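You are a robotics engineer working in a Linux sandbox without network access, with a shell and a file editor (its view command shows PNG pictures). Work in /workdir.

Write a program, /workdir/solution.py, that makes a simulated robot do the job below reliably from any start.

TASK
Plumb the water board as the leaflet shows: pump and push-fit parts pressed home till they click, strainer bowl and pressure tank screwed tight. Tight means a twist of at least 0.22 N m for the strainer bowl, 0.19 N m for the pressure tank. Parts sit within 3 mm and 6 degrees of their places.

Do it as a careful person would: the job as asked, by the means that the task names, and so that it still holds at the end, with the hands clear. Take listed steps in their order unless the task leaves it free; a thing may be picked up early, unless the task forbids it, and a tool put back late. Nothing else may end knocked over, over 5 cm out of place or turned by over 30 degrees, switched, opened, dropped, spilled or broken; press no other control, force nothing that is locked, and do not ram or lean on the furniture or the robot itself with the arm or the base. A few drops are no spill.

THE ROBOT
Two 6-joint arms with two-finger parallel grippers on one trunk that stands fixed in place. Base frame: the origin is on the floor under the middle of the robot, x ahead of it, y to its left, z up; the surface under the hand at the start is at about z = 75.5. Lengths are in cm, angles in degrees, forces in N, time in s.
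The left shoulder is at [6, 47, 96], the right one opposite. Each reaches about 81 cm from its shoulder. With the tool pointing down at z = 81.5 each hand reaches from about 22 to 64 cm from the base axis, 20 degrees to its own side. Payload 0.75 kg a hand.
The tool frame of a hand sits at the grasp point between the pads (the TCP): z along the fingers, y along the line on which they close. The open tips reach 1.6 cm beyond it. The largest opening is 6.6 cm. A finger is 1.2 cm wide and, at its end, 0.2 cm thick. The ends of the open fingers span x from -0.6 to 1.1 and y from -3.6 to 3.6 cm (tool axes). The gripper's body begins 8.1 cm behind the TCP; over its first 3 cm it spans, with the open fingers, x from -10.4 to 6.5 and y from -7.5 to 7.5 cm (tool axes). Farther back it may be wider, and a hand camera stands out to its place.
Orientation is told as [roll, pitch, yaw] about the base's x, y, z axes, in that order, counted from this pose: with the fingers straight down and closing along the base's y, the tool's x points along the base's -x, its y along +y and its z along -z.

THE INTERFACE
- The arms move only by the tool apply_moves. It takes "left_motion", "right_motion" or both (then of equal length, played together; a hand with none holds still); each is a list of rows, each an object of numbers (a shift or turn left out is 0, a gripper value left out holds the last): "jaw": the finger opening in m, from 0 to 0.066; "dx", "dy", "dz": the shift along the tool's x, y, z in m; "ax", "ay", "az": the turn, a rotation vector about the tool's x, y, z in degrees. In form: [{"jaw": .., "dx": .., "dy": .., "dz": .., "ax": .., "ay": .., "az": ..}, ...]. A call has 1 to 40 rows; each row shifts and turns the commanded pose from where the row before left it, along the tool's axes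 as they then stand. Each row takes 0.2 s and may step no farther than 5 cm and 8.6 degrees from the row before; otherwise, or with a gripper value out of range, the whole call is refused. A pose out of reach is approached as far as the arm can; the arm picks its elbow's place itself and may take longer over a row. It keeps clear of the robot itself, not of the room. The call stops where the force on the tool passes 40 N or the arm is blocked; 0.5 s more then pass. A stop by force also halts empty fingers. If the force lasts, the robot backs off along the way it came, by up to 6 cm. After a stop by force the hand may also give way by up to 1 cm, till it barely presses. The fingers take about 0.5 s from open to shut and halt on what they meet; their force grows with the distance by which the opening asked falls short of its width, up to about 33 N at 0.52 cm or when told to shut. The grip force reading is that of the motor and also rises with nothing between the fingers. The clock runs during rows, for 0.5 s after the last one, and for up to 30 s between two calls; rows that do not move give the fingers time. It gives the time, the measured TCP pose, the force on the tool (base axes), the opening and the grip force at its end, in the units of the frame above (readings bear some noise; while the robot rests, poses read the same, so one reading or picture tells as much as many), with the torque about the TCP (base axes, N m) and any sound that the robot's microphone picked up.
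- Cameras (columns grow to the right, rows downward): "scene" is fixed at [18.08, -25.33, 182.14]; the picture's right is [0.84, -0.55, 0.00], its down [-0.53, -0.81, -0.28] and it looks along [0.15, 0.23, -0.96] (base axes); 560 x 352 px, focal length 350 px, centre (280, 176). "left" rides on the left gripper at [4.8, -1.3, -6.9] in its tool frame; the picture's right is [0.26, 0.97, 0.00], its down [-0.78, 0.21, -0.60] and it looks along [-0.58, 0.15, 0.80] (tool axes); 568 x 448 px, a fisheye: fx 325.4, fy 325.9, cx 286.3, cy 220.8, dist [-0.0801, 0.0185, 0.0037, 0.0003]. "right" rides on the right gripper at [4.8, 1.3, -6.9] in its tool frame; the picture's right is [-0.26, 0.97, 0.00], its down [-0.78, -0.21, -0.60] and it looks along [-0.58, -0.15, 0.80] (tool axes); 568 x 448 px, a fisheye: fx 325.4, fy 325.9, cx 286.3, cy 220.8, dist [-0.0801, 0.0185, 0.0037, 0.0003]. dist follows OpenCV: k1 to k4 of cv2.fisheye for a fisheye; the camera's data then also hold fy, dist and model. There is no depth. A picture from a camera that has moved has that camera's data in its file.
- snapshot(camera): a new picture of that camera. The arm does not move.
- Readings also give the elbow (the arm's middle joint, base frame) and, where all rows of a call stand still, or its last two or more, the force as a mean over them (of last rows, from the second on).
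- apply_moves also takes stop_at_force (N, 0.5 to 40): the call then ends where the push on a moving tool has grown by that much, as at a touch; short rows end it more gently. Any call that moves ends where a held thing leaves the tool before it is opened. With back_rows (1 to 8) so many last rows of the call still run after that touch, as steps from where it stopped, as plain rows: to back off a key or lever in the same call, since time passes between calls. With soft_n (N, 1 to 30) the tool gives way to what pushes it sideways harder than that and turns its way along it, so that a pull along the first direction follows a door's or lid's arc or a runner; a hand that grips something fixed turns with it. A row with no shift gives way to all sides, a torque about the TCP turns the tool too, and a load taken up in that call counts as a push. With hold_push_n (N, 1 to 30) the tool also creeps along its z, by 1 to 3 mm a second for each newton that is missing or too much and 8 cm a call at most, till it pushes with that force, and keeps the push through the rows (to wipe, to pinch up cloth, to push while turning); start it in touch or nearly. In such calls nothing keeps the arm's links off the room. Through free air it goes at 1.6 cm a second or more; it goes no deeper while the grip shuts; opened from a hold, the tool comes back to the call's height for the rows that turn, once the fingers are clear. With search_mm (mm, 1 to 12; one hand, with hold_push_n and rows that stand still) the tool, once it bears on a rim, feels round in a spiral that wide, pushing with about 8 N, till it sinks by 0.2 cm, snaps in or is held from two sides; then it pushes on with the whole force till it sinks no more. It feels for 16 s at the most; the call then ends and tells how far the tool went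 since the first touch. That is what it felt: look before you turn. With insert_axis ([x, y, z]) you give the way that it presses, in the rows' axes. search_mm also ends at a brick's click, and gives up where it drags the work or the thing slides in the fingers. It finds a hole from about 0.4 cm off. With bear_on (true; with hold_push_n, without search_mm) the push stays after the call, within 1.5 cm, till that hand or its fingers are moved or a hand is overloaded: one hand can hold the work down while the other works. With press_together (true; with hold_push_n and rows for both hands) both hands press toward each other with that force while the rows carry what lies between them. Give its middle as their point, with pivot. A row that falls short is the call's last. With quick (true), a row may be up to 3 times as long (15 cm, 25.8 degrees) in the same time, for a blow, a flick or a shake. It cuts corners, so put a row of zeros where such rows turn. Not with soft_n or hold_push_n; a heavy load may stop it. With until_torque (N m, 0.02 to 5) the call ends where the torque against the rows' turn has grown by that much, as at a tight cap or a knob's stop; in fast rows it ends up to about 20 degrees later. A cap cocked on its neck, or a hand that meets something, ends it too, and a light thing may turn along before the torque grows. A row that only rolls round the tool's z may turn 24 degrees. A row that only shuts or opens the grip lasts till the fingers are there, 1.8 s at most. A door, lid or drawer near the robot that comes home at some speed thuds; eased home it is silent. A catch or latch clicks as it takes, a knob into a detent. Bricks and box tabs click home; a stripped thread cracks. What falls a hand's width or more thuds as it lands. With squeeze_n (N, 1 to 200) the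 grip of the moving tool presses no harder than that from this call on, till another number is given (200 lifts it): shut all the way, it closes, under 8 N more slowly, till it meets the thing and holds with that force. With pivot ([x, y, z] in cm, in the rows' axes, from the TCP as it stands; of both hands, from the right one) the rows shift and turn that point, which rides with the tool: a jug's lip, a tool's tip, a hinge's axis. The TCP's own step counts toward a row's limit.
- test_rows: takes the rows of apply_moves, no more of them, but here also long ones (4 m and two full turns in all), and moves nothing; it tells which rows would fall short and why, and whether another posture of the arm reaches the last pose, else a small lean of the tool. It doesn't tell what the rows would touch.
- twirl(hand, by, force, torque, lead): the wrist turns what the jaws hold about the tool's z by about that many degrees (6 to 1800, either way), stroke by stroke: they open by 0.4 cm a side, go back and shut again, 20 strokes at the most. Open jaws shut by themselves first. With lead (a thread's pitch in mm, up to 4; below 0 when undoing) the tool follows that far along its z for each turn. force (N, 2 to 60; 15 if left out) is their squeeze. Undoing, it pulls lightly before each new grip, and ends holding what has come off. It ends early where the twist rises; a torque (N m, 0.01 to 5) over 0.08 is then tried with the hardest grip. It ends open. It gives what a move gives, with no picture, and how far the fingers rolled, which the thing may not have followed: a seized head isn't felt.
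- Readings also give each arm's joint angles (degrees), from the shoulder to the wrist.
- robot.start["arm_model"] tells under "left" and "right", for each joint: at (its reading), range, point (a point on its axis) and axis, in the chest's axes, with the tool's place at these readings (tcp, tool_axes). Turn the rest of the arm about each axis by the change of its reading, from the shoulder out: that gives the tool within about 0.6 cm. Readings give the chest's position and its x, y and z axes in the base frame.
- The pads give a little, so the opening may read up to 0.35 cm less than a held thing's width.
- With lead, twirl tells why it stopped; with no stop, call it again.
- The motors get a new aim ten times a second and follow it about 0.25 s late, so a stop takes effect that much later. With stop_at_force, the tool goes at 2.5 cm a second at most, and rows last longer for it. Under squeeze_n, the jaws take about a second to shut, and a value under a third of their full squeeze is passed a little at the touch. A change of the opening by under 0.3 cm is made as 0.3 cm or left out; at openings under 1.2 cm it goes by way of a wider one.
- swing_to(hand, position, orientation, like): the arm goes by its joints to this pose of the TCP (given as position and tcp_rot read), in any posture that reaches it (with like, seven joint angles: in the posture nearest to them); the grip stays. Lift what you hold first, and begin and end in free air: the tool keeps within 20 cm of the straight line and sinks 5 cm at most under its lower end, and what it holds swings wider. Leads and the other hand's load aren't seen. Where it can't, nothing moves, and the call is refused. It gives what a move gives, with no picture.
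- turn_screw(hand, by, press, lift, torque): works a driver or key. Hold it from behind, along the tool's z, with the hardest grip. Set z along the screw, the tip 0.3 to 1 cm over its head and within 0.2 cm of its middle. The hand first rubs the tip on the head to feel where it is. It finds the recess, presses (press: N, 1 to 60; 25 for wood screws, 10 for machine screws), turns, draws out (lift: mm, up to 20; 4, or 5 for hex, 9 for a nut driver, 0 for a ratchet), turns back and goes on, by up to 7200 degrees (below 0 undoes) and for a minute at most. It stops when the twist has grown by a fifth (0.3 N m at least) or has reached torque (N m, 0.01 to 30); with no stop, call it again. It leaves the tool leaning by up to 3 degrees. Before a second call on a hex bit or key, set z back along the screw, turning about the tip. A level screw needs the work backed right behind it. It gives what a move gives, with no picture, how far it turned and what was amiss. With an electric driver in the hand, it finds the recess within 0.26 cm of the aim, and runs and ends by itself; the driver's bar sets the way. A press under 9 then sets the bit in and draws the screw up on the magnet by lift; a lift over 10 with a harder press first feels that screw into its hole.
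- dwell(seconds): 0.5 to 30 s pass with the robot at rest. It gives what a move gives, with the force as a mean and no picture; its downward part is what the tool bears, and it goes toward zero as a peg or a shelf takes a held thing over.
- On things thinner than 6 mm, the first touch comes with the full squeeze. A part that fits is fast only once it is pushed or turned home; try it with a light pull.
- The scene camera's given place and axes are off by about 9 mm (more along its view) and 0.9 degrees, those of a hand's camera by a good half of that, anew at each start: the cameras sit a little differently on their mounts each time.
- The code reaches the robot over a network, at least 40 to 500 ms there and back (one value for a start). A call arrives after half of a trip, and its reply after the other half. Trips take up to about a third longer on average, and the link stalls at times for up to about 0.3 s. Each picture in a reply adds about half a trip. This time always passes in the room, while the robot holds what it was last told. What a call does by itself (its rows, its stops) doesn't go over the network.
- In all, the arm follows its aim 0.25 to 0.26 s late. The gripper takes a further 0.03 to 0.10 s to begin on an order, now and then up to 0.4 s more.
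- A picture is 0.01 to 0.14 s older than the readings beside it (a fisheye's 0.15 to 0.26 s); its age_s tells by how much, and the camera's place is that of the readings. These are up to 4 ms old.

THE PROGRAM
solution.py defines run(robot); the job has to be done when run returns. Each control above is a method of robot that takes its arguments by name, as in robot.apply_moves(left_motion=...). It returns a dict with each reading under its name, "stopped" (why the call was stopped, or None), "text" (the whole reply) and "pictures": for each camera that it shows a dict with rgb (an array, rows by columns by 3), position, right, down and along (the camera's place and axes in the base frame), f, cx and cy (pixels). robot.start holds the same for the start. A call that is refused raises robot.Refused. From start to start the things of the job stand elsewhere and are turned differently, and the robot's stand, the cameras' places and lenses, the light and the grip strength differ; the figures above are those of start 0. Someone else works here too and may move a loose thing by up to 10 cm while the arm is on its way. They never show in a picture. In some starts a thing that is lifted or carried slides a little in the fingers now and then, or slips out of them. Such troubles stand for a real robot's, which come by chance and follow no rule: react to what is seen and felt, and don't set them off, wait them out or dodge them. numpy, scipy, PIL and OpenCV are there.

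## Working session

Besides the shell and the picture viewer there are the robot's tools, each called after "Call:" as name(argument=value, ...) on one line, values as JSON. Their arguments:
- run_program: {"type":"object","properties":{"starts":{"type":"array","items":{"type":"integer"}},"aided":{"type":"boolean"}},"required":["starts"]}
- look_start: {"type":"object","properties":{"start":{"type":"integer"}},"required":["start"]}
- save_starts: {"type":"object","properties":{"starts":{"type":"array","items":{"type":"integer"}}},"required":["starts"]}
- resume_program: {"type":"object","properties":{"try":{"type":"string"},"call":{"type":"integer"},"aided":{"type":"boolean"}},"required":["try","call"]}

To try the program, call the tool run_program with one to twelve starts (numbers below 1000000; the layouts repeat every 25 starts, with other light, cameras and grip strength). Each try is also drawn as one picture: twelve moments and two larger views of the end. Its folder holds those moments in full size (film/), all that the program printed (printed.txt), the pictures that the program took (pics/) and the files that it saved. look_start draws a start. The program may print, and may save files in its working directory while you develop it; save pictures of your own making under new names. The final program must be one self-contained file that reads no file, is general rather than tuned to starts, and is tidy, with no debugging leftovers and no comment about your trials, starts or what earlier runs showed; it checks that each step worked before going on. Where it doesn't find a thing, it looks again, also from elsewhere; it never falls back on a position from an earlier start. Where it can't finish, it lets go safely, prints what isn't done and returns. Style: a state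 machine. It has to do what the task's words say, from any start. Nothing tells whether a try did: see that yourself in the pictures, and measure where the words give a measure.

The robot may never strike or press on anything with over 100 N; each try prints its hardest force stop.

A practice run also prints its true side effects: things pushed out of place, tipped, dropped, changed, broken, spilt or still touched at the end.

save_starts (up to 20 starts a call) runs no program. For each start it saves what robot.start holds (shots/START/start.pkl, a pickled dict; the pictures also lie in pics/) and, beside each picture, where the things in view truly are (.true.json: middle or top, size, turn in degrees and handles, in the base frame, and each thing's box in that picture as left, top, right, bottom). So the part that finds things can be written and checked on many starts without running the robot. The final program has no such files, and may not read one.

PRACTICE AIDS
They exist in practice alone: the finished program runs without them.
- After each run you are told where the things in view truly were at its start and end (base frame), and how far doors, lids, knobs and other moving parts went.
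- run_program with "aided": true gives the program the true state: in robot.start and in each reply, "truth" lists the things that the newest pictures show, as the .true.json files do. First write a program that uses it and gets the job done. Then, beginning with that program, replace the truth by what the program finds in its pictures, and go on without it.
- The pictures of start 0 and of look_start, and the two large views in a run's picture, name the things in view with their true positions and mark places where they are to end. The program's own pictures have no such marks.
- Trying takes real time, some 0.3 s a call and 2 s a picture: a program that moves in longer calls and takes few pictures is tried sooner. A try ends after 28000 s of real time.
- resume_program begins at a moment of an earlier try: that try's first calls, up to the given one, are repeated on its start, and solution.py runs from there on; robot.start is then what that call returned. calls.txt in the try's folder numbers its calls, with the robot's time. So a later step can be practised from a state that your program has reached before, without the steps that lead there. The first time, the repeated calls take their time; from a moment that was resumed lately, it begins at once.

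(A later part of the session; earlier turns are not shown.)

```bash
cd /workdir && cat src/70_job.py
```

```text
# ---------------------------------------------------------------- the job

# Where each camera looks in the survey: x, y to its own side, tilt, heading and roll.
SURVEY = [(44, 2, 10, 0, 0), (31, 14, 0, 0, -30), (44, 22, 30, 45, 70), (29, 33, 0, 0, 0), (29, 52, 0, 0, 30),
          (49, 42, 0, 0, 0), (66, 33, 15, 0, 0), (64, 12, 30, -25, -45), (57, -2, 32, 5, 10)]
UNSEEN = Body('unseen', Shape([box((22, 95), (-75, 75), (TABLE, 88.5), WOOD)]), np.eye(4))
PATIENCE = 8                             # setbacks with one part before the job is given up
DIPS = 9                                 # tries at a seat's mouth before the grip is thought over
PUSHES = (9, 16, 22, 28, 35, 42, 50)     # N, tried in turn till a part clicks
THREAD = 800                             # degrees that a thread takes at least
TWIST = 0.36                             # N m at which a thread is left


class Lost(Trouble):
    """The part isn't where it was believed to be."""


class Job:
    """The state machine. Each state is a method that returns the next one."""

    def __init__(self, robot):
        self.rig = Rig(robot)
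        self.eyes = Eyes(self.rig)
        self.board = self.eyes.board
        self.planner = Planner(self.rig, self.board)
        self.parts = make_parts()
        self.part = self.parts[0]
        self.arm = self.source = self.way = self.seat = self.hold = self.swing = self.trouble = None
        self.watched, self.dips = False, 0

    def step(self, state):
        try:
            return state()
        except (Trouble, self.rig.robot.Refused) as trouble:
            trace('TROUBLE', str(trouble)[:150])
            self.trouble = trouble
            self.part.setbacks += 1
            if state == self.finish:
                return None
            return self.recover if self.part.setbacks <= PATIENCE else self.finish

    # -- finding things

    def look_round(self):
        rig, views, bodies = self.rig, [], self.rig.bodies
        rig.bodies = [UNSEEN, *bodies]
        try:
            for arm in (rig.right, rig.left):
                views.append(self.eyes.view(arm))
                for x, y, tilt, swung, roll in SURVEY:
                    target = np.array([x, -arm.sign * y, RACK_TOP])
                    look = (turn(Z, heading(target - arm.shoulder) + arm.sign * swung) @ turn(Y, -tilt)
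                            @ pose(FINGERS_DOWN) @ turn(Z, arm.sign * roll))
                    posture = arm.solve(shift(target) @ look @ shift(-arm.mount[:3, 3] - 30 * SIGHT))
                    if rig.gaps(arm.balls(posture, OPEN), [UNSEEN]) > 1.5:
                        rig.travel(arm, posture, OPEN)
                        views.append(self.eyes.view(arm))
                rig.park(arm)
        finally:
            rig.bodies = bodies
        return views

    def survey(self):
        """Looks over the whole table, and finds everything that isn't fitted yet."""
        views = self.look_round()
        if not self.rig.bodies:
            self.eyes.orient(views)
        self.rig.bodies = known = [self.board, Body('wall', wall_shape(), self.board.pose)]
        known += [part for part in self.parts if part.fitted or part.threaded]
        rack, holder = Body('rack', rack_shape()), Body('holder', holder_shape())
        survey = Survey(views, known)
        for stand, x, y, z in ((rack, 0, 32, RACK_TOP), (holder, 11, -34, RACK_TOP),
                               (Body('leaflet', leaflet_shape()), 24, 0, TABLE)):
            survey.find_stand(stand, shift(*(self.board.position[:2] + (x, y)), z))
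            known.append(stand)
        for part in self.parts:
            if part not in known and any(survey.find_at_home(part, home) for home in homes(part, rack, holder)):
                known.append(part)
        for sure in (0.25, 0):
            survey = Survey(views, known)
            for part in sorted(self.parts, key=lambda part: -part.shape.reach):
                if part not in known and survey.find_part(part) > part.faint + sure:
                    known.append(part)
        for part in self.parts:
            if part not in known:
                part.pose = None
                known.append(part)
        return self.choose

    def locate(self):
        """Looks for the part from several sides, round where it last was."""
        part, rig, views = self.part, self.rig, []
        target = np.r_[part.middle[:2], RACK_TOP + 1]
        part.pose = None
        arm = min(rig.arms, key=lambda arm: norm(arm.shoulder - target))
        for _ in range(5):
            def merit(sights):
                used = [unit(target - view.position) for view in views]
                return norm(sights) / 8 + 3 * unit(sights)[:, 2] + sum(4 * np.exp(-(angle(sights, u) / 25) ** 2) for u in used)
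            rig.travel(arm, self.planner.viewpoint(arm, target, (23, 28, 34), merit, clear=6), OPEN)
            views.append(self.eyes.view(arm))
        share = Survey(views, [body for body in rig.bodies if body.pose is not None]).find_part(part)
        trace('located', share, part.pose is not None and part.middle)
        if share > part.faint + 0.1:
            return self.choose
        part.pose = None
        return self.survey

    def choose(self):
        waiting = [part for part in self.parts if not part.fitted]
        if not waiting:
            return self.finish
        self.part = waiting[0]
        return self.regrip if self.part.threaded else self.pick

    # -- getting hold of a part

    def take(self, arm, grip, handle):
        """Closes the hand on the part with this grip, looking twice on the way."""
        part, rig, giver = self.part, self.rig, self.rig.other(arm)
        trace('take', arm.side, handle=handle, at=part.middle, tilt=angle(part.pose[:3, 2], Z))
        rig.travel(arm, arm.solve(part.pose @ grip @ shift(0, 0, -APPROACH)), handle.opening)
        for reach in (1.4, 0.5):
            view, before = self.eyes.view(arm), part.pose
            if giver.load:
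                options = translations(grid(*3 * [steps(reach / 2, reach / 6)])) @ part.pose
                share = self.eyes.spot(part, [view], options, tied(part, shift(part.middle), 2, reach / 3))
                giver.grip = inverse(part.pose) @ giver.tool
            else:
                share = self.eyes.spot_standing(part, view, reach)
            if share < part.faint * (1 if reach > 1 else 0.7):
                raise Lost(f'the {part.name} is not in its place')
            if not part.folds:
                part.pose = shift(part.position - before[:3, 3]) @ swing(before[:3, 3], before[:3, 2], part.pose[:3, 2]) @ before
            if reach > 1:
                rig.line(arm, part.pose @ grip @ shift(0, 0, -3.2), 0.15)
        axis = arm.tool[:3, 2]
        rig.settle(arm, part.pose @ grip @ shift(0, 0, -2.6), axis=axis, within=0.15)
        if rig.creep(arm, part.pose @ grip, PAD, axis, 0.9):
            rig.settle(arm, part.pose @ grip, axis=axis, within=0.1, tries=3)
        elif norm((part.pose @ grip - arm.tool)[:3, 3]) > 0.45:
            raise Lost(f'the fingers met something at the {part.name}')
        miss = offset(grip @ shift(PAD), inverse(part.pose) @ arm.tool @ shift(PAD))
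        rig.grip(arm, *part.pinch)
        trace('gripped', miss=miss, width=arm.width, wanted=handle.diameter, lean=angle(grip[:3, 2], -Z), tilt=angle(axis, -Z), q=arm.joints)
        if not part.holds(arm.width, handle):
            raise Lost(f'the fingers missed the {part.name}')
        closing, square = grip[:3, 1], np.cross(grip[:3, 1], handle.axis)
        miss -= np.r_[square * (miss[:3] @ square), closing * (miss[3:] @ closing)]
        giver.load, arm.load, arm.handle, arm.grip = None, part, handle, nudged(grip @ shift(PAD), miss) @ shift(-PAD)
        self.arm, part.leans = arm, False

    def let_go(self, arm):
        """Opens the fingers a little and draws the hand back."""
        arm.load = None
        self.rig.grip(arm, min(arm.width + 1.1, OPEN))
        self.rig.line(arm, arm.tool @ shift(0, 0, -APPROACH / 2), 0.15)

    def pick(self):
        if self.part.pose is None:
            raise Lost(f'the {self.part.name} has not been seen')
        self.take(*self.planner.pick_for(self.part))
        self.source = self.arm.tool
        return self.lift

    def lift(self):
        self.rig.line(self.arm, shift(0, 0, HOVER + 1) @ self.arm.tool, 0.08)
        return self.inspect

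    def inspect(self):
        """Looks how the part lies in the hand, and decides how to go on with it."""
        arm, part = self.arm, self.part
        view = self.eyes.view(arm)
        if self.eyes.spot_held(arm, [view], arm.tool, 0.6) < part.faint:
            self.eyes.spot_held(arm, [view], arm.tool, 1.5)
        self.way = self.planner.way_on(arm, part, arm.grip, arm.handle, self.planner.seat_costs(part))
        trace('way', self.way.kind, self.way.cost, lean=angle(arm.grip[:3, 2], -Z), w=arm.width)
        return {'fix': self.align, 'pass': self.hand_over, 'lay': self.set_down, None: self.put_back}[self.way.kind]

    def hand_over(self):
        giver, grips = self.arm, self.part.grips
        self.rig.travel(giver, giver.solve(self.way.place @ giver.grip))
        self.eyes.spot_held(giver, [self.eyes.view(giver)], giver.tool, 0.6)
        self.take(self.rig.other(giver), grips.poses[self.way.index], grips.handles[self.way.index])
        self.let_go(giver)
        self.rig.line(giver, giver.tool @ shift(0, 0, -APPROACH / 2))
        return self.inspect

    def lay(self, tool):
        """Lowers the hand to this pose or till its load touches down, and lets go."""
        arm = self.arm
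        self.rig.travel(arm, arm.solve(shift(0, 0, HOVER) @ tool))
        self.rig.creep(arm, shift(0, 0, -0.3) @ tool, PAD, -Z, 0.9)
        trace('laid', miss=offset(tool, arm.tool), F=arm.force)
        self.let_go(arm)

    def set_down(self):
        """Lays the part where it can be picked up better."""
        self.lay(self.way.place @ self.arm.grip)
        self.part.pose = self.way.place
        self.part.setbacks += 1
        return self.pick if self.part.setbacks <= PATIENCE else self.finish

    def put_back(self):
        self.lay(self.source)
        raise Lost(f'the {self.part.name} could not be used as it was held')

    # -- bringing it to its seat

    def height(self):
        """How far the part is above its seat."""
        return self.part.position[2] - self.seat[2, 3]

    def aside(self):
        """How far the part is beside its seat."""
        return self.part.position[:2] - self.seat[:2, 3]

    def over(self, height):
        """The tool's pose with the part so far above its seat."""
        return shift(0, 0, height) @ self.seat @ self.arm.grip

    @property
    def foot(self):
        """The part's lower end, in the tool frame."""
        return inverse(self.arm.grip)[:3, 3]

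    def measure(self, reach):
        """Finds the held part's pose against the board, with both cameras."""
        arm, other = self.arm, self.rig.other(self.arm)
        views = [self.eyes.view(arm), self.eyes.view(other)]
        anchored = [self.eyes.anchor(view) for view in views]
        hand = views[0].pose @ inverse(arm.mount)
        arm.grip = arm.grip @ inverse(arm.bias)
        for size in (reach, 1.5):
            if self.eyes.spot_held(arm, views[:1 + anchored[1]], hand, size) > self.part.faint:
                break
        arm.bias = inverse(hand) @ arm.tool
        arm.grip = arm.grip @ arm.bias
        arm.follow()

    def watch(self):
        """Has the other camera look on from the side."""
        other, closing = self.rig.other(self.arm), self.over(0)[:3, 1]
        if self.rig.is_parked(other) or not self.watched:
            self.rig.travel(other, self.planner.viewpoint(
                other, self.seat[:3, 3] + (self.part.depth + 0.5) * Z, (14, 18, 23, 29, 36),
                lambda sights: norm(sights) / 6 - 4 * (unit(sights) @ closing) ** 2 + 4 * unit(sights)[:, 2] ** 2, [self.part]), OPEN)
        self.watched = True

    def align(self):
        """Holds the part over its seat."""
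        arm, self.seat, self.watched, self.dips = self.arm, self.way.place, False, 0
        self.rig.travel(arm, arm.solve(self.over(self.part.depth + HOVER)))
        self.watch()
        arm.bias = np.eye(4)
        self.measure(0.8)
        return self.inspect if arm.slack(arm.solve(self.over(0))) < 0 else self.dip

    def dip(self):
        """Tries the part at its seat's mouth, a little farther round each time."""
        arm, part, rig = self.arm, self.part, self.rig
        if self.dips == DIPS:
            raise Trouble(f'the {part.name} does not go in')
        if self.dips:
            rig.line(arm, shift(0, 0, part.depth + 1.3 - self.height()) @ arm.tool, 0.1)
        self.watch()
        rig.line(arm, self.over(part.depth + 1.1), 0.1)
        rig.settle(arm, self.over(part.depth + 1.1), self.foot, within=0.2, tries=2)
        self.measure(0.4)
        count, self.dips = max(self.dips - 1, 0), self.dips + 1
        aside = shift(0.09 * np.sqrt(count) * turn(Z, 137.5 * count + 90 * part.setbacks)[:3, 0])
        rig.line(arm, aside @ self.over(part.depth + 0.45), 0.08)
        rig.settle(arm, aside @ self.over(part.depth + 0.3), self.foot)
        self.show(f'over {self.dips}')
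        rig.heard = ''
        rig.nudge(arm, aside @ self.over(part.depth - 0.25), self.foot, -Z)
        self.show('touch')
        for force in (3, 6):
            if self.height() > part.depth - part.sink - 0.2:
                rig.bear(arm, aside @ self.over(self.height() - 0.1), force, self.foot)
        self.show('dipped')
        if self.height() > part.depth - part.sink or norm(self.aside()) > 0.5:
            return self.dip
        return {'push': self.press, 'set': self.settle_in, 'screw': self.start_thread}[part.joint]

    def show(self, tag):
        trace(tag, h=self.height(), xy=self.aside(), tilt=offset(self.seat, self.part.pose)[:3], F=self.arm.force,
              T=self.arm.torque, w=self.arm.width, s=self.rig.heard)

    # -- fixing it

    def press(self):
        """Pushes harder and harder till the part clicks. After a force stop only a brisk push gets farther."""
        arm, part, rig, pace = self.arm, self.part, self.rig, 0.12
        rig.park(rig.other(arm))
        for force in PUSHES:
            if 'snap' in rig.heard or self.height() < -0.8 or norm(self.aside()) > 0.8:
                break
            try:
                rig.bear(arm, self.over(min(self.height() - 0.1, 0.3)), force, self.foot, pace)
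            except Halted as e:
                pace = 1.0
                trace('the', str(e)[:90])
            self.show(f'F{force}')
        rig.bear(arm, arm.tool, 0, self.foot, 0.4)
        if 'snap' not in rig.heard:
            raise Trouble(f'the {part.name} did not click')
        self.let_go(arm)
        return self.done

    def settle_in(self):
        """Lowers a part that only rests in its seat, lets go and looks whether it lies there."""
        arm, part = self.arm, self.part
        self.rig.creep(arm, self.over(0.1), self.foot, -Z, 0.4)
        self.show('in')
        self.let_go(arm)
        view = self.eyes.view(arm)
        self.eyes.anchor(view)
        part.pose = self.seat
        share = self.eyes.spot(part, [view], translations(grid(steps(0.4, 0.2), steps(0.4, 0.2), steps(1.2, 0.3))) @ self.seat,
                               stiffness(6, 0.5))
        self.show('rests')
        if share < part.faint or norm(self.aside()) > 0.35 or self.height() > 0.6 or angle(part.pose[:3, 2], Z) > 8:
            raise Lost(f'the {part.name} does not lie in its seat')
        return self.done

    def swing_to(self, spin, **options):
        """Turns the hand round the seat's axis to the spin, which counts from the grip's own."""
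        arm, centre = self.arm, self.seat[:3, 3]
        spins = np.linspace(self.spin(), spin, int(abs(spin - self.spin()) / 8) + 2)[1:]
        hold = shift(0, 0, arm.tool[2, 3] - self.hold[2, 3]) @ self.hold if arm.load else self.hold
        self.rig.move(arm, arm.solve(turn_about(centre, Z, spins) @ hold), **options)

    def spin(self):
        middle = sum(self.swing) / 2
        return middle + wrap(heading((self.arm.tool @ inverse(self.hold))[:3, 0]) - middle)

    def stroke(self, spin, pace):
        """Turns the part towards the spin; tells whether its twist stopped the hand."""
        start = self.spin()
        try:
            self.swing_to(spin, pace=pace, push=3, until_torque=TWIST)
            return False
        except Twisted:
            return True
        finally:
            self.part.turned += start - self.spin()
            self.show(f'turned {self.part.turned:.0f}')

    def start_thread(self):
        """Turns the part in a little, and tries with a light pull whether its thread has caught."""
        arm, part, rig = self.arm, self.part, self.rig
        rig.park(rig.other(arm))
        self.hold = self.over(0.4)
        self.swing = self.planner.swing_range(arm, self.hold, self.seat[:3, 3])
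        trace('swing', *map(int, self.swing))
        part.threaded = True
        self.stroke(max(self.swing[0], -120), 0.6)
        before = self.height()
        rig.bear(arm, arm.tool, -np.clip(0.8 / arm.softness(part.position, Z), 4, 9), self.foot)
        self.show('pulled')
        if self.height() - before < 0.3:
            return self.screw
        part.threaded, part.turned = False, 0
        rig.line(arm, shift(0, 0, part.depth + 1.3 - self.height()) @ arm.tool, 0.1)
        self.swing_to(0)
        return self.dip

    def screw(self):
        """Turns the part stroke by stroke, till it stops the hand again and again within a few degrees."""
        part, stops, limit = self.part, 0, self.part.turned + 2000
        while stops < (2 if part.turned > THREAD else 4):
            if part.turned > limit:
                raise Trouble(f'the {part.name} does not get tight')
            if stops or self.spin() - self.swing[0] < 25:
                self.wind_back(10 if stops else 360)
            start = part.turned
            stopped = self.stroke(self.swing[0], 0.3 if stops else 1.0)
            stops = stopped * (1 + stops * (part.turned - start < 12))
        self.let_go(self.arm)
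        return self.done

    def wind_back(self, by=360):
        """Opens the fingers, turns them back and takes hold again."""
        arm, part, rig = self.arm, self.part, self.rig
        rig.bear(arm, arm.tool, 0, self.foot, 0.3)
        arm.load, part.pose = None, shift(0, 0, 0.4) @ self.seat
        rig.grip(arm, min(arm.handle.diameter + 1.1, OPEN))
        spin = min(self.spin() + by, self.swing[1])
        self.swing_to(spin, pace=2.5 if self.hold[2, 2] < -0.97 else 1.0)
        rig.settle(arm, turn_about(self.seat[:3, 3], Z, spin) @ self.hold, within=0.12, tries=2)
        rig.grip(arm, *part.pinch)
        if not part.holds(arm.width, arm.handle):
            part.threaded = False
            raise Lost(f'the {part.name} has left its thread')
        arm.load, arm.grip = part, inverse(part.pose) @ arm.tool

    def regrip(self):
        """Takes hold of a part that is on its thread already."""
        part = self.part
        part.pose = shift(0, 0, 0.4) @ self.seat
        seats = self.planner.seat_costs(part)
        costs = {arm: self.planner.pick_costs(arm, part, part.grips) + seats[arm] for arm in self.rig.arms}
        arm = min(costs, key=lambda arm: costs[arm].min())
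        part.threaded, index = False, costs[arm].argmin()
        self.take(arm, part.grips.poses[index], part.grips.handles[index])
        part.threaded = True
        return self.start_thread

    def done(self):
        self.part.fitted, self.part.pose = True, self.seat
        return self.choose

    # -- setbacks and the end

    def holding(self):
        """The arm that still has the part between its fingers, if any."""
        for arm in self.rig.arms:
            if arm.load:
                self.rig.grip(arm, *self.part.pinch)
                if self.part.holds(arm.width, arm.handle):
                    return arm
                arm.load = None
        return None

    def withdraw(self, arm):
        """Frees an empty hand that may be touching something."""
        if self.rig.clearance(arm, arm.joints[None], arm.width)[0] < 1.5:
            with contextlib.suppress(Trouble):
                self.let_go(arm)

    def recover(self):
        """Goes on with the part if it is still in hand; else frees the hands and looks for it."""
        holder = None if self.part.threaded else self.holding()
        for arm in self.rig.arms:
            arm.trim = np.zeros(6)
            if arm is not holder:
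                arm.load = None
                self.withdraw(arm)
        if holder:
            self.arm = holder
            return self.lift if self.rig.clearance(holder, holder.joints[None], holder.width)[0] < 2 else self.inspect
        if self.part.threaded:
            return self.regrip
        return self.survey if self.part.pose is None else self.locate

    def finish(self):
        """Lays down what is still in hand, and takes the hands away."""
        with contextlib.suppress(Trouble):
            self.arm = None if self.part.threaded or self.part.fitted else self.holding()
            if self.arm:
                self.lift()
                way = self.planner.resting_place(self.arm, self.part, self.arm.grip, self.arm.width,
                                                 self.planner.seat_costs(self.part))
                self.lay(way.place @ self.arm.grip if way.kind else self.source)
        for arm in self.rig.arms:
            if not arm.load or self.part.threaded:
                self.withdraw(arm)
        for arm in sorted(self.rig.arms, key=lambda arm: arm is self.arm):
            with contextlib.suppress(Trouble):
                self.rig.park(arm)


def run(robot):
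    job = Job(robot)
    state = job.survey
    while state:
        state = job.step(state)
    waiting = [part.name for part in job.parts if not part.fitted]
    print(f"Not done: {', '.join(waiting)} ({job.trouble})." if waiting else 'The water board is plumbed.')
```

```bash
cd /workdir && cat src/65_plan.py
```

```text
# ---------------------------------------------------------------- choosing grips and viewpoints

APPROACH, HOVER = 6.5, 3.0               # free way before a grip, and over a seat's mouth
SIGHT = unit((-0.3, 0, 0.95))            # a line of sight that the fingers leave free, in the tool frame
LOOKS = np.array([turn(Z, h) @ turn(Y, -tilt) @ pose(FINGERS_DOWN) @ turn(Z, roll)
                  for tilt in (0, 15, 30, 45, 58) for h in (range(-90, 91, 18) if tilt else [0])
                  for roll in (0, 45, -45, 90, -90, 180)])
MEETING = np.array([36.0, 0.0, 100.0])
TUMBLES = np.array([pose(r, MEETING) for r in Rotation.random(600, random_state=0).as_matrix()])
HANDING, LAYING = 9, 12                  # the cost of a handover, and of laying a part down

# A way to go on with a held part: where the part is to be brought, and with which grip the other hand takes it there.
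Way = collections.namedtuple('Way', 'cost kind place index')


def awkwardness(joints):
    """A cost for postures that are stretched out, twisted or near a joint's limit; infinite out of reach."""
    slack = Arm.slack(joints)
    stretch = np.maximum(75 - joints[..., 2], 0) / 24
    cost = 10 / np.maximum(slack, 1) + np.abs(joints[..., 3]) / 90 + np.abs(joints[..., 5]) / 200 + stretch ** 2
    return np.where(slack > 1.5, cost, np.inf)


def tightness(gaps):
    """A cost for passing close by something; infinite for touching it."""
    return np.where(gaps > 0.03, 1.5 / (np.maximum(gaps, 0) + 0.25), np.inf)


def floor_gaps(tools, width):
    """How high the hand stays over the level z = 0."""
    balls = placed(tools, hand_balls(width))
    return (balls[..., 2] - balls[..., 3]).min(-1)


def strokes(costs):
    """How many spins in a row can be reached when turning clockwise from each spin."""
    reachable, counts = np.isfinite(costs), np.zeros(costs.shape)
    going = reachable.copy()
    for k in range(1, len(SPINS)):
        going &= np.roll(reachable, k, -1)
        counts += going
    return counts


class Planner:
    """Finds ways to hold and to see things that are in reach and keep clear."""

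    def __init__(self, rig, board):
        self.rig, self.board = rig, board

    def efforts(self, arm, tools, widths, moves, skip, push=0):
        """The cost of pushing down so hard at each tool pose, with the hand also passing through the moves from it."""
        joints = arm.solve(tools)
        leads = COMPLIANCE[1] * push * norm(tools[:, :2, 3] - arm.shoulder[:2]) / 100
        costs, gaps = awkwardness(joints + leads[:, None] * np.eye(6)[1]), np.full(len(tools), 3.0)
        stages = [joints] + [arm.solve(moved) for moved in moves]
        for stage in stages[1:]:
            costs[(arm.slack(stage) < -1) | (np.abs(stage - joints).max(-1) > 50)] = np.inf
        for stage in stages:
            for width in np.unique(widths):
                chosen = np.flatnonzero(np.isfinite(costs) & (widths == width) & (gaps > 0))
                if len(chosen):
                    gaps[chosen] = np.minimum(gaps[chosen], self.rig.gaps(arm.balls(stage[chosen], width), skip))
        return costs + tightness(gaps)

    def pick_costs(self, arm, part, grips):
        costs, valid = grips.costs.copy(), np.isfinite(grips.costs)
        tools = part.pose @ grips.poses[valid]
        moves = [tools @ shift(0, 0, -APPROACH / 2), tools @ shift(0, 0, -APPROACH), shift(0, 0, HOVER + 1) @ tools]
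        costs[valid] += self.efforts(arm, tools, grips.openings[valid], moves, [part]) + angle(tools[:, :3, 2], -Z) / 60
        return costs

    @staticmethod
    def odd_grips(arm, part):
        """Grips within reach that are shallow, slanted or off a handle's middle, for a part in a tight spot."""
        random, count, poses, handles = np.random.default_rng(part.setbacks), 40000, [], []
        for handle in part.handles:
            spin, lean, roll, bite, slide, slant = random.uniform(
                (0, 0, 0, 0.25, -handle.slide, handle.slant[0]), (360, 180, 2, handle.bite, handle.slide, handle.slant[1]),
                (count, 6)).T
            grips = grip_poses(handle, spin, lean, 180 * np.floor(roll), bite, slide, slant)
            tools = part.pose @ grips
            for k in np.flatnonzero((tools[:, 2, 2] < -0.3) & np.isfinite(awkwardness(arm.solve(tools))))[:1500]:
                skew = 5 * round(abs(slant[k] - np.mean(handle.slant)) / 5)
                width = handle.diameter / np.cos(np.radians(skew)) + 1.1 * np.tan(np.radians(skew))
                poses.append(grips[k])
                handles.append(handle._replace(diameter=width, cost=handle.cost + 1 + skew / 12 + 1.5 * (handle.bite - bite[k]),
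                                               use=SHIFT if skew > 5 else handle.use, play=0.8))
        return Grips(part, np.reshape(poses, (-1, 4, 4)), handles)

    def fixing_costs(self, arm, part, grips, widths):
        """The cost of fixing the part with each grip, at each of the spins that its seat allows."""
        spins = np.arange(part.folds) * 360 / part.folds if part.folds else SPINS
        seats = self.board.pose @ part.seat @ turn(Z, spins)
        tools = (seats @ grips[:, None]).reshape(-1, 4, 4)
        moves = [tools @ shift(0, 0, -APPROACH / 2), shift(0, 0, part.depth + HOVER) @ tools]
        widths = np.minimum(np.repeat(widths, len(seats)) + 0.8, OPEN)
        costs = self.efforts(arm, tools, widths, moves, [part], 36 * (part.joint == 'push')).reshape(len(grips), len(seats))
        if part.joint == 'screw':
            counts = strokes(costs)
            costs = np.where(counts >= 3, costs + 50 / (counts + 1), np.inf)
        lean = angle(grips[:, :3, 2], -Z)[:, None]
        return costs + (lean / 35) ** 2 + (lean / 55) ** 8, seats

    def seat_costs(self, part):
        """For each arm, the cost of fixing the part with each of its grips."""
        grips, result = part.grips, {}
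        for arm in self.rig.arms:
            costs = np.where(grips.uses == FIX, grips.costs, np.inf)[::grips.stride]
            valid = np.flatnonzero(np.isfinite(costs))
            chosen = valid * grips.stride
            costs[valid] += self.fixing_costs(arm, part, grips.poses[chosen], grips.widths[chosen])[0].min(1)
            result[arm] = np.repeat(costs, grips.stride)
        return result

    def ways_on(self, arm, part, grip, handle, seats):
        """Yields the ways to go on from a grip, the simplest first. Each comes after the least that it can cost."""
        yield 0
        if handle.use == FIX:
            costs, places = self.fixing_costs(arm, part, grip[None], [handle.diameter])
            yield Way(costs.min(), 'fix', places[costs.argmin()], None)
        if handle.use != SHIFT:
            yield HANDING + 4
            yield self.passing(arm, part, grip, handle.diameter, seats[self.rig.other(arm)] + HANDING)
        yield LAYING + 6
        yield self.resting_place(arm, part, grip, handle.diameter, seats)
        if handle.use != SHIFT:
            yield 2 * HANDING + 8
            costs = np.full(len(seats[arm]), np.inf)
            for index in cheapest(seats[arm], 3):
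                back = part.grips.beside(part.grips.poses[index], part.grips.widths[index])
                costs = np.minimum(costs, part.grips.costs + back + seats[arm][index])
            yield self.passing(arm, part, grip, handle.diameter, costs + 2 * HANDING)

    def way_on(self, *held, limit=np.inf, depth=4):
        """The cheapest way on, if there is one under the limit among the first few kinds."""
        best = Way(limit, None, None, None)
        for way in self.ways_on(*held):
            if isinstance(way, Way):
                best = min(best, way, key=lambda each: each.cost)
            elif way >= best.cost or (depth := depth - 1) < 0:
                break
        return best

    def pick_for(self, part):
        """The arm, the grip and the handle to pick the part up with, minding what has to follow."""
        seats, picks, best = self.seat_costs(part), [], (np.inf, None, None, None)
        for arm in self.rig.arms:
            costs = self.pick_costs(arm, part, part.grips)
            index = (costs + seats[arm]).argmin()
            if costs[index] + seats[arm][index] < best[0]:
                best = costs[index] + seats[arm][index], arm, part.grips, index
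            picks += [(costs[k], arm, part.grips, k) for k in varied(costs, 30)]
        if min([pick[0] for pick in picks], default=np.inf) > 7:
            for arm in self.rig.arms:
                grips = self.odd_grips(arm, part)
                costs = self.pick_costs(arm, part, grips)
                picks += [(costs[k], arm, grips, k) for use in (FIX, PASS, SHIFT)
                          for k in cheapest(np.where(grips.uses == use, costs, np.inf), 3)]
        for rank, (cost, arm, grips, index) in enumerate(sorted(picks, key=lambda pick: pick[0])):
            way = self.way_on(arm, part, grips.poses[index], grips.handles[index], seats, limit=best[0] - cost,
                              depth=4 if rank < 4 else 2)
            if way.kind:
                best = cost + way.cost, arm, grips, index
        if best[1] is None:
            raise Trouble(f'no grip on the {part.name} is in reach')
        _, arm, grips, index = best
        return arm, grips.poses[index], grips.handles[index]

    def passing(self, giver, part, grip, width, costs):
        """The best handover, given what each grip will cost the taker afterwards."""
        taker, grips, best = self.rig.other(giver), part.grips, Way(np.inf, None, None, None)
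        costs = costs + grips.beside(grip, width, costs < costs.min() + 12)
        giving = awkwardness(giver.solve(TUMBLES @ grip))
        places, giving = TUMBLES[np.isfinite(giving)], giving[np.isfinite(giving)]
        for index in cheapest(costs, 25):
            tools = places @ grips.poses[index]
            taking = awkwardness(taker.solve(tools)) + awkwardness(taker.solve(tools @ shift(0, 0, -APPROACH)))
            total = costs[index] + giving + taking / 2
            for k in cheapest(np.where(total < best.cost, total, np.inf), 3):
                first, second = (arm.balls(arm.solve(tool), width) for arm, tool in ((giver, places[k] @ grip), (taker, tools[k])))
                if self.rig.gaps(np.vstack([first, second]), [part]) > 1.5 and ball_gaps(first[-8:], second[-8:]) > 1:
                    best = Way(total[k], 'pass', places[k], index)
                    break
        return best

    def swing_range(self, arm, tool, axis_point):
        """How far the open hand can turn each way from this pose, round an upright axis."""
        ends = []
        for way in (-1, 1):
            angles = way * np.arange(0, 340, 5)
            joints = arm.solve(turn_about(axis_point, Z, angles) @ tool)
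            gaps = self.rig.gaps(arm.balls(joints, min(arm.handle.diameter + 1.1, OPEN)), [arm.load])
            free = (arm.slack(joints) > 4) & (gaps > 0.15)
            free = free[1:] & (np.abs(np.diff(joints, axis=0)).max(1) < 20)
            ends.append(angles[np.cumprod(free).sum()])
        return ends

    def resting_place(self, arm, part, grip, width, seats):
        """The best place on the table or the board to lay the part down, for a better grip afterwards."""
        rig, grips, best = self.rig, part.grips, Way(np.inf, None, None, None)
        spots = carry(self.board.pose, grid(np.arange(-16, 17, 3), np.arange(-54, 55, 3), [0]))
        spots[:, 2] = np.where(self.board.distance(spots - Z, 1.0) < 0, BOARD_TOP, TABLE)
        spots = spots[rig.gaps(np.c_[spots + 2 * Z, np.zeros(len(spots))][:, None], [part]) > 1.9]
        moves = (translations(spots)[:, None] @ turn(Z, np.arange(0, 360, 30))).reshape(-1, 4, 4)
        for rest in resting_poses(part):
            rests = rest @ turn(Z, np.arange(part.folds) * 360 / part.folds if part.folds else SPINS)
            rest = rests[floor_gaps(rests @ grip, width + 1).argmax()]
            if floor_gaps(rest @ grip, width + 1) < -0.3 or carry(rest, part.shape.middle)[2] > 5:
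                continue
            places = moves @ rest
            costs = LAYING + awkwardness(arm.solve(places @ grip))
            places, costs = places[np.isfinite(costs)], costs[np.isfinite(costs)]
            again = 30 + np.minimum(*(norm(places[:, :2, 3] - each.shoulder[:2] - (32, 20 * each.sign)) for each in rig.arms)) / 8
            for taker in rig.arms:
                taking = seats[taker] + tightness(floor_gaps(rest @ grips.poses, grips.openings.max()))
                for index in cheapest(taking, 24):
                    again = np.minimum(again, taking[index] + awkwardness(taker.solve(places @ grips.poses[index])))
            for k in cheapest(np.where(costs + again < best.cost, costs + again, np.inf), 150):
                marks = carry(places[k], part.shape.marks)
                under = np.c_[marks[:, :2], np.full(len(marks), BOARD_TOP - 1)]
                room = min(rig.gaps(np.c_[marks + 2 * Z, np.zeros(len(marks))], [part]) - 1.4,
                           rig.gaps(arm.balls(arm.solve(shift(Z) @ places[k] @ grip), width + 1), [part]))
                if room > 0.4 and np.ptp((self.board.distance(under, 1.0) < 0) * 1) == 0:
                    best = Way(costs[k] + again[k], 'lay', places[k], None)
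                    break
        return best

    def viewpoint(self, arm, target, distances, merit, skip=(), clear=3):
        """A posture whose camera has a free view of the target. merit gives a cost for lines of sight.

        Things within clear of the target may be in the way.
        """
        other = self.rig.other(arm)
        looks = turn(Z, heading(target - arm.shoulder)) @ LOOKS
        tools = np.concatenate([shift(target) @ looks @ shift(-arm.mount[:3, 3] - d * SIGHT) for d in distances])
        joints = arm.solve(tools)
        sights = target - carry(tools, arm.mount[:3, 3])
        costs = awkwardness(joints) + np.abs(joints - arm.joints).max(1) / 150 + merit(sights)
        for chosen in np.array_split(cheapest(costs, 240), 6):
            if len(chosen):
                lines = target - unit(sights[chosen])[:, None] * np.linspace(clear, norm(sights[chosen]) - 3, 10).T[..., None]
                lines = np.concatenate([lines, np.zeros(lines.shape[:2] + (1,))], -1)
                free = np.minimum(self.rig.gaps(lines, skip), ball_gaps(lines, other.balls(other.joints, other.width)))
                room = self.rig.clearance(arm, joints[chosen], OPEN)
                total = costs[chosen] + tightness(free) + tightness(room - 2.2) / 2
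                if np.isfinite(total.min()):
                    return joints[chosen[total.argmin()]]
        raise Trouble(f'no free view for the {arm.side} camera')


def cheapest(costs, count):
    """Indices of the lowest finite costs."""
    order = np.argsort(costs)[:count]
    return order[np.isfinite(costs[order])]


def varied(costs, count):
    """Indices of the cheapest grips, no two of which differ in their spin alone."""
    spins = costs.reshape(-1, len(SPINS))
    kinds = cheapest(spins.min(1), count)
    return kinds * len(SPINS) + spins[kinds].argmin(1)
```

```bash
cd /workdir && for s in 14 22; do echo "== $s"; grep -vE "settle|creep|anchor|spot|calib" runs/035_start$s/log.txt | cut -c1-170 | head -40; done
```

```text
== 14
1000 == pick pump t=0.00 cpu=0.41 real=06:29:15
1000 take right handle=Handle(middle=(0, 0.2, 3.68), axis=array([0., 1., 0.]), diameter=4.88, bite=1.2, cost=0, use=0, slide=0.5, slant=(-4, 4), play=1.4) at=[34.63 -34.9
1010 gripped miss=[-0.25 -0.44 0.27 0.03 -0.03 -0.04] width=4.80 wanted=4.88 lean=22.27 tilt=22.07 q=[37.69 19.84 129.20 -34.90 37.09 98.50]
1010 == lift pump t=12.30 cpu=1.07 real=06:29:48
1011 == inspect pump t=16.30 cpu=1.09 real=06:30:00
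1012 way fix 2.72 lean=22.23 w=4.80
1012 == align pump t=16.30 cpu=1.26 real=06:30:02
1017 == dip pump t=26.20 cpu=1.99 real=06:30:32
1027 over 1 h=1.11 xy=[0.14 0.15] tilt=[0.33 -0.22 -0.11] F=[-1.60 -1.00 -1.30] T=[-0.27 0.17 0.11] w=4.80 s=
1028 touch h=0.69 xy=[0.06 0.08] tilt=[0.29 -0.36 0.02] F=[3.10 5.70 0.30] T=[-0.36 0.26 0.06] w=4.80 s=
1030 dipped h=0.61 xy=[0.04 0.11] tilt=[0.19 -0.29 0.16] F=[10.10 11.80 10.20] T=[-0.35 0.45 0.34] w=4.80 s=
1030 == dip pump t=38.90 cpu=2.70 real=06:31:03
1039 over 2 h=1.12 xy=[-0.02 0.05] tilt=[-0.18 0.20 -0.09] F=[-5.30 -6.60 -3.80] T=[0.08 0.03 -0.05] w=4.80 s=
1040 touch h=1.04 xy=[0.12 0.22] tilt=[0.31 -0.25 -0.01] F=[1.40 1.30 -0.40] T=[-0.27 0.25 -0.03] w=4.80 s=
1042 dipped h=0.51 xy=[-0.03 -0.06] tilt=[0.07 0.09 -0.10] F=[-7.40 -9.00 4.50] T=[0.39 -0.08 0.10] w=4.76 s=
1042 == dip pump t=54.50 cpu=3.37 real=06:31:51
1046 TROUBLE something is in the way of the right arm 
1046 == recover pump t=60.50 cpu=3.41 real=06:32:08
1047 == lift pump t=61.40 cpu=3.42 real=06:32:11
1048 == inspect pump t=63.60 cpu=3.44 real=06:32:18
1049 way fix 3.78 lean=23.84 w=4.72
1049 == align pump t=63.60 cpu=3.61 real=06:32:20
1050 TROUBLE the right arm stopped in row 2 (right hand): the force on the tool passed its limit at 40 N (the readings are from after the stop); the commanded pose 
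1050 == recover pump t=64.80 cpu=3.63 real=06:32:24
1051 == lift pump t=65.80 cpu=3.64 real=06:32:27
1052 TROUBLE the right arm stopped in row 23 (right hand): the force on the tool passed its limit at 40 N (the readings are from after the stop); the commanded pos 
1052 == recover pump t=71.30 cpu=3.66 real=06:32:41
1053 == lift pump t=72.30 cpu=3.68 real=06:32:44
1054 TROUBLE the right arm stopped in row 19 (right hand): the force on the tool passed its limit at 40 N (the readings are from after the stop); the commanded pos 
1054 == pick tank t=76.60 cpu=3.70 real=06:32:55
1054 take right handle=Handle(middle=(0, 0, 9.3), axis=array([0., 0., 1.]), diameter=np.float64(5.58), bite=1.2, cost=np.float64(2.748533913630178), use=0, slide=0.7, sla
1055 TROUBLE the right arm stopped in row 4 (right hand): the force on the tool passed its limit at 40 N (the readings are from after the stop); the commanded pose 
1055 == recover tank t=80.30 cpu=6.23 real=06:33:05
1056 == lift tank t=81.30 cpu=6.24 real=06:33:08
1057 == inspect tank t=86.30 cpu=6.26 real=06:33:19
1058 way fix 9.20 lean=22.83 w=4.72
1058 == align tank t=86.30 cpu=6.66 real=06:33:21
1063 == dip tank t=91.60 cpu=7.27 real=06:33:38
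1074 over 1 h=-1.71 xy=[15.73 -33.37] tilt=[-76.61 52.48 41.48] F=[-8.80 -5.40 -3.90] T=[0.01 -0.30 -0.04] w=4.72 s=
1075 touch h=-1.71 xy=[15.73 -33.37] tilt=[-76.61 52.48 41.48] F=[-19.40 -13.30 -0.60] T=[-0.26 0.03 0.09] w=4.72 s=
== 22
1000 == pick pump t=0.00 cpu=0.43 real=06:30:05
1000 take right handle=Handle(middle=(0, 0.2, 3.68), axis=array([0., 1., 0.]), diameter=4.88, bite=1.2, cost=0, use=0, slide=0.5, slant=(-4, 4), play=1.4) at=[35.85 -32.0
1011 gripped miss=[-0.28 0.15 0.09 -0.06 0.01 -0.08] width=4.82 wanted=4.88 lean=22.27 tilt=21.97 q=[37.06 18.23 131.40 -40.61 31.70 81.60]
1011 == lift pump t=15.30 cpu=1.11 real=06:30:36
1012 == inspect pump t=19.50 cpu=1.13 real=06:30:43
1013 way fix 2.85 lean=21.50 w=4.82
1013 == align pump t=19.50 cpu=1.30 real=06:30:47
1018 == dip pump t=32.70 cpu=3.18 real=06:31:23
1029 over 1 h=1.08 xy=[0.05 0.05] tilt=[0.12 -0.13 0.17] F=[-0.50 -2.20 -1.50] T=[-0.35 0.27 0.07] w=4.82 s=
1030 touch h=0.72 xy=[0.06 0.06] tilt=[0.50 -0.48 0.10] F=[-1.40 -2.40 -0.10] T=[-0.04 -0.15 0.02] w=4.82 s=
1032 dipped h=0.55 xy=[0.19 -0.15] tilt=[-0.23 -0.46 0.38] F=[-8.50 -12.00 4.20] T=[0.17 -0.47 0.11] w=4.80 s=
1032 == dip pump t=50.00 cpu=3.83 real=06:32:10
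1035 TROUBLE something is in the way of the right arm 
1035 == recover pump t=55.50 cpu=3.87 real=06:32:24
1036 == lift pump t=56.70 cpu=3.88 real=06:32:27
1037 == inspect pump t=59.20 cpu=3.90 real=06:32:34
1038 way fix 2.94 lean=21.97 w=4.80
1038 == align pump t=59.20 cpu=4.06 real=06:32:37
1039 TROUBLE the right arm stopped in row 2 (right hand): the force on the tool passed its limit at 40 N (the readings are from after the stop); the commanded pose 
1039 == recover pump t=61.00 cpu=4.08 real=06:32:41
1040 == lift pump t=62.20 cpu=4.09 real=06:32:44
1041 TROUBLE the right arm stopped in row 19 (right hand): the force on the tool passed its limit at 40 N (the readings are from after the stop); the commanded pos 
1041 == recover pump t=66.80 cpu=4.11 real=06:32:55
1042 == lift pump t=68.00 cpu=4.13 real=06:32:58
1043 TROUBLE the right arm stopped in row 23 (right hand): the arm was blocked; the commanded pose is now the measured one 
1043 == pick tank t=73.70 cpu=4.15 real=06:33:11
1043 take right handle=Handle(middle=(0, 0, 12.95), axis=array([0., 0., 1.]), diameter=np.float64(0.84), bite=0.9, cost=np.float64(10.172837700980194), use=2, slide=0, sl
1044 TROUBLE the right arm stopped in row 4 (right hand): the force on the tool passed its limit at 40 N (the readings are from after the stop); the commanded pose 
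1044 == recover tank t=77.60 cpu=6.66 real=06:33:22
1045 == lift tank t=78.70 cpu=6.67 real=06:33:24
1046 TROUBLE the right arm stopped in row 22 (right hand): the arm was blocked; the commanded pose is now the measured one 
1046 == recover tank t=84.40 cpu=6.68 real=06:33:36
1047 == lift tank t=85.50 cpu=6.70 real=06:33:40
1048 == inspect tank t=90.80 cpu=6.71 real=06:33:53
1049 way fix 10.76 lean=21.75 w=4.80
1049 == align tank t=90.80 cpu=7.06 real=06:33:56
1054 == dip tank t=96.90 cpu=7.64 real=06:34:16
1063 over 1 h=-1.73 xy=[12.20 -16.64] tilt=[67.62 74.90 -79.36] F=[-12.60 -9.20 -5.10] T=[-0.14 0.20 0.06] w=4.80 s=
1064 touch h=-1.73 xy=[12.20 -16.64] tilt=[67.62 74.90 -79.36] F=[16.50 10.20 2.70] T=[-0.55 0.43 0.23] w=4.80 s=
1064 dipped h=-1.73 xy=[12.20 -16.64] tilt=[67.62 74.90 -79.36] F=[16.50 10.20 2.70] T=[-0.55 0.43 0.23] w=4.80 s=
```

```bash
cd /workdir && for s in 12 23; do echo "== $s"; grep -vE "settle|creep|anchor|spot|calib|==|over|touch" runs/035_start$s/log.txt | sed -E 's/tilt=\[[^]]*\]//; s/handle=Handle\([^)]*\)[^)]*\)[^)]*\)[^)]*\)//' | cut -c1-135 | head -70; done
```

```text
== 12
1000 take right  at=[31.16 -33.04 77.33] tilt=0.03
1011 gripped miss=[-0.25 0.19 0.05 -0.08 -0.02 0.02] width=4.81 wanted=4.88 lean=0.00 tilt=0.13 q=[30.27 14.73 133.54 -2.81 32.51 -61.6
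1013 way fix 2.06 lean=0.47 w=4.81
1025 dipped h=0.23 xy=[-0.16 0.14]  F=[-11.20 -10.50 4.00] T=[0.46 -0.64 -0.11] w=4.81 s=
1027 F9 h=0.21 xy=[-0.13 0.12]  F=[-6.40 -5.30 12.50] T=[-0.23 -0.17 -0.14] w=4.81 s=
1028 F16 h=0.19 xy=[-0.14 0.15]  F=[-6.90 -6.20 20.00] T=[0.00 -0.20 -0.07] w=4.81 s=
1029 F22 h=0.12 xy=[-0.13 0.15]  F=[-6.30 -5.70 25.30] T=[0.15 -0.02 0.04] w=4.78 s=
1030 F28 h=-0.16 xy=[-0.19 0.17]  F=[4.00 8.90 31.70] T=[-0.26 0.20 -0.09] w=4.70 s=snap
1033 take right  at=[56.25 -27.46 79.00] tilt=90.08
1045 gripped miss=[-0.03 0.06 0.25 0.01 0.03 0.02] width=5.48 wanted=5.58 lean=30.00 tilt=61.34 q=[2.40 61.12 63.31 58.99 82.10 33.40]
1047 way fix 5.43 lean=29.68 w=5.48
1061 dipped h=0.72 xy=[-0.22 0.11]  F=[-7.40 -2.70 6.60] T=[0.03 -0.04 0.09] w=5.48 s=
1062 swing -160 40 
1063 turned 121 h=0.66 xy=[0.04 0.11]  F=[-7.30 -11.10 -0.60] T=[0.26 -0.40 0.26] w=5.48 s=
1064 pulled h=0.67 xy=[-0.01 0.12]  F=[9.20 10.20 -13.70] T=[-0.58 0.09 -0.14] w=5.48 s=
1065 turned 160 h=0.63 xy=[0.03 0.03]  F=[-12.00 -16.60 -0.20] T=[0.12 -0.23 0.27] w=5.48 s=
1070 turned 361 h=0.34 xy=[-0.25 0.10]  F=[-14.20 -16.10 -0.10] T=[0.33 -0.53 0.24] w=5.48 s=
1075 turned 562 h=0.34 xy=[-0.25 0.11]  F=[-13.70 -17.20 0.40] T=[0.13 -0.47 0.26] w=5.48 s=
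1080 turned 763 h=0.32 xy=[-0.19 0.08]  F=[-17.10 -19.00 0.80] T=[0.34 -0.75 0.23] w=5.45 s=
1085 turned 964 h=0.30 xy=[-0.21 0.08]  F=[-14.40 -17.00 -0.10] T=[0.54 -0.74 0.25] w=5.48 s=
1091 turned 1086 h=0.30 xy=[0.05 -0.33]  F=[4.90 6.80 5.40] T=[-0.76 0.01 -0.42] w=5.48 s=
1095 TROUBLE something is in the way of the right arm 
1097 take right  at=[50.56 -11.28 85.62] tilt=0.00
1107 gripped miss=[0.17 -0.11 0.07 -0.02 0.03 0.05] width=5.45 wanted=5.58 lean=10.00 tilt=10.22 q=[39.34 43.35 62.30 -2.02 64.52 -0.40
1107 swing -135 130 
1108 turned 1092 h=0.07 xy=[-0.05 0.01]  F=[-0.40 0.90 0.70] T=[-1.05 -0.38 -0.37] w=5.45 s=
1109 pulled h=0.08 xy=[-0.09 0.02]  F=[-5.40 -4.00 -23.10] T=[-0.39 -0.82 -0.03] w=5.45 s=
1110 turned 1096 h=0.09 xy=[-0.09 0.03]  F=[9.20 9.00 7.10] T=[-0.23 0.18 -0.40] w=5.48 s=
1117 turned 1101 h=0.41 xy=[0.00 0.00]  F=[-6.20 -4.60 0.30] T=[-0.13 -0.13 0.04] w=5.45 s=
1124 curve 1 0.03 T=[0.42 -0.49 0.34] s=
1125 curve 3 0.33 T=[-1.15 0.41 0.96] s=
1126 curve 5 1.63 T=[-0.39 0.17 1.14] s=
1127 curve 7 4.22 T=[-0.48 0.27 1.01] s=
1128 curve 9 5.68 T=[-0.72 0.17 1.11] s=
1129 curve 11 7.15 T=[-0.27 -0.06 1.30] s=
1130 curve 13 8.54 T=[-0.64 0.10 1.41] s=
1131 curve 15 10.18 T=[-0.18 -0.44 1.48] s=
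1132 curve 17 11.77 T=[-0.52 0.26 1.66] s=
1133 curve 19 13.73 T=[-0.17 -0.30 1.59] s=
1134 curve 21 18.14 T=[-0.56 0.04 1.07] s=
1135 curve 23 19.88 T=[-0.09 0.15 1.13] s=
1136 curve 25 21.39 T=[-0.57 0.12 1.23] s=
1137 curve 27 23.15 T=[-0.57 0.27 1.37] s=
1138 curve 29 25.17 T=[-0.63 0.23 1.44] s=
1139 curve 31 27.21 T=[-0.62 0.32 1.38] s=
== 23
1000 take right  at=[38.46 -32.84 77.33] tilt=0.03
1003 TROUBLE the pump is not in its place 
1013 located 0.62 [42.43 -40.50 77.33] 
1013 take right  at=[42.43 -40.50 77.33] tilt=0.06
1024 gripped miss=[0.06 -0.03 0.19 -0.01 -0.01 -0.02] width=4.81 wanted=4.88 lean=22.27 tilt=22.40 q=[18.17 33.24 102.81 -17.11 63.69 -
1026 way fix 3.17 lean=22.51 w=4.81
1044 dipped h=0.17 xy=[-0.31 0.14]  F=[1.50 2.30 10.80] T=[-0.19 0.60 0.21] w=4.62 s=
1046 F9 h=0.17 xy=[-0.31 0.16]  F=[-1.00 2.10 10.90] T=[-0.13 0.13 -0.07] w=4.62 s=
1047 F16 h=0.18 xy=[-0.31 0.14]  F=[-9.80 -5.80 17.80] T=[0.42 0.01 -0.11] w=4.62 s=
1048 F22 h=0.18 xy=[-0.30 0.13]  F=[-6.50 -2.40 23.10] T=[0.35 -0.10 -0.07] w=4.62 s=
1049 F28 h=0.16 xy=[-0.27 0.12]  F=[6.70 10.00 29.40] T=[-0.17 0.52 -0.01] w=4.62 s=
1050 F35 h=-0.96 xy=[-0.33 -0.30]  F=[8.80 9.40 33.80] T=[-0.36 0.93 0.32] w=4.51 s=
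1051 TROUBLE the pump did not click 
1054 way fix 5.89 lean=19.46 w=4.50
1068 dipped h=0.12 xy=[-0.13 -0.03]  F=[-8.50 -5.70 9.40] T=[-0.24 -0.23 -0.10] w=4.50 s=
1070 F9 h=0.08 xy=[-0.12 -0.03]  F=[-1.60 -0.60 14.80] T=[0.16 -0.26 -0.26] w=4.50 s=
1071 F16 h=-0.03 xy=[-0.16 -0.06]  F=[10.00 10.50 21.40] T=[-0.05 -0.30 -0.13] w=4.50 s=snap
1074 take right  at=[63.28 -37.65 81.89] tilt=0.18
1083 gripped miss=[-0.09 0.03 0.10 -0.03 -0.03 0.08] width=5.50 wanted=5.58 lean=40.00 tilt=39.86 q=[-1.82 43.36 78.39 48.70 48.41 -91.
1085 way fix 8.50 lean=40.47 w=5.50
1100 dipped h=0.82 xy=[-0.01 0.16]  F=[11.30 6.10 10.30] T=[-0.29 0.19 0.13] w=5.50 s=
1101 swing -90 25 
1102 turned 89 h=0.77 xy=[-0.06 0.02]  F=[-17.60 -18.50 3.90] T=[-0.07 -0.18 0.24] w=5.50 s=
1103 pulled h=0.74 xy=[-0.09 0.05]  F=[25.50 25.70 -7.40] T=[-0.49 0.03 -0.26] w=5.50 s=
1110 turned 204 h=0.37 xy=[-0.23 0.07]  F=[-19.10 -18.70 2.90] T=[0.27 0.10 0.24] w=5.47 s=
1116 turned 319 h=0.35 xy=[-0.23 0.06]  F=[-22.50 -21.10 4.60] T=[0.05 -0.12 0.24] w=5.50 s=
1121 turned 434 h=0.34 xy=[-0.20 0.07]  F=[-20.10 -21.00 2.20] T=[0.26 0.05 0.21] w=5.48 s=
1127 turned 549 h=0.37 xy=[-0.29 0.04]  F=[-18.50 -18.70 2.20] T=[0.02 0.13 0.26] w=5.46 s=
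1132 turned 664 h=0.34 xy=[-0.22 0.04]  F=[-17.30 -18.00 3.00] T=[0.00 0.15 0.24] w=5.50 s=
1138 turned 779 h=0.33 xy=[-0.21 0.07]  F=[-20.50 -20.20 2.90] T=[0.04 0.02 0.25] w=5.46 s=
1143 turned 894 h=0.37 xy=[-0.23 0.03]  F=[-19.20 -18.90 4.40] T=[0.03 0.06 0.22] w=5.47 s=
1148 turned 1010 h=0.34 xy=[-0.25 0.06]  F=[-20.80 -20.90 3.80] T=[0.27 -0.22 0.22] w=5.48 s=
1154 turned 1079 h=0.33 xy=[-0.09 -0.06]  F=[7.20 7.60 4.30] T=[-0.72 0.04 -0.42] w=5.46 s=
1158 TROUBLE something is in the way of the right arm 
1160 take right  at=[61.17 -11.29 85.62] tilt=0.00
1171 gripped miss=[0.11 -0.15 0.04 0.03 0.01 -0.02] width=5.47 wanted=5.58 lean=40.00 tilt=40.09 q=[33.62 44.39 69.38 -5.20 27.49 6.70]
1171 swing -55 60 
1172 turned 1080 h=-0.01 xy=[-0.09 -0.01]  F=[-1.10 1.30 2.90] T=[-0.73 -0.17 -0.38] w=5.47 s=
1173 pulled h=-0.01 xy=[-0.12 0.02]  F=[2.80 2.50 -18.10] T=[0.00 -0.29 0.05] w=5.46 s=
1174 turned 1085 h=0.01 xy=[-0.21 -0.11]  F=[-3.00 0.40 5.10] T=[-0.40 -0.17 -0.41] w=5.47 s=
1178 TROUBLE something is in the way of the right arm 
1180 take right  at=[61.17 -11.29 85.62] tilt=0.00
1192 gripped miss=[-0.19 0.31 -0.02 -0.08 -0.09 0.04] width=5.48 wanted=5.58 lean=40.00 tilt=40.10 q=[33.72 44.19 69.48 -5.50 27.89 6.8
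1192 swing -55 60 
1193 turned 1089 h=-0.00 xy=[0.00 0.00]  F=[5.90 6.90 4.60] T=[-0.68 -0.13 -0.40] w=5.47 s=
1194 pulled h=-0.00 xy=[-0.03 0.02]  F=[4.30 4.90 -19.10] T=[-0.53 -0.43 -0.35] w=5.47 s=
1195 turned 1093 h=-0.01 xy=[-0.09 -0.04]  F=[5.40 5.30 5.70] T=[-0.53 -0.05 -0.45] w=5.46 s=
1199 TROUBLE something is in the way of the right arm 
1201 take right  at=[61.17 -11.29 85.62] tilt=0.00
1212 gripped miss=[0.02 0.05 0.08 -0.07 -0.05 0.06] width=5.47 wanted=5.58 lean=40.00 tilt=40.41 q=[33.58 44.42 69.13 -4.90 27.92 6.30]
1212 swing -55 60 
1213 turned 1096 h=-0.06 xy=[0.10 0.03]  F=[4.40 5.40 3.20] T=[-0.72 -0.20 -0.41] w=5.46 s=
1214 pulled h=-0.06 xy=[0.07 0.07]  F=[7.50 5.40 -17.00] T=[0.10 0.18 0.35] w=5.46 s=
1215 turned 1102 h=-0.06 xy=[-0.09 -0.06]  F=[-0.10 3.30 3.50] T=[-0.52 -0.10 -0.42] w=5.46 s=
1219 TROUBLE something is in the way of the right arm 
```

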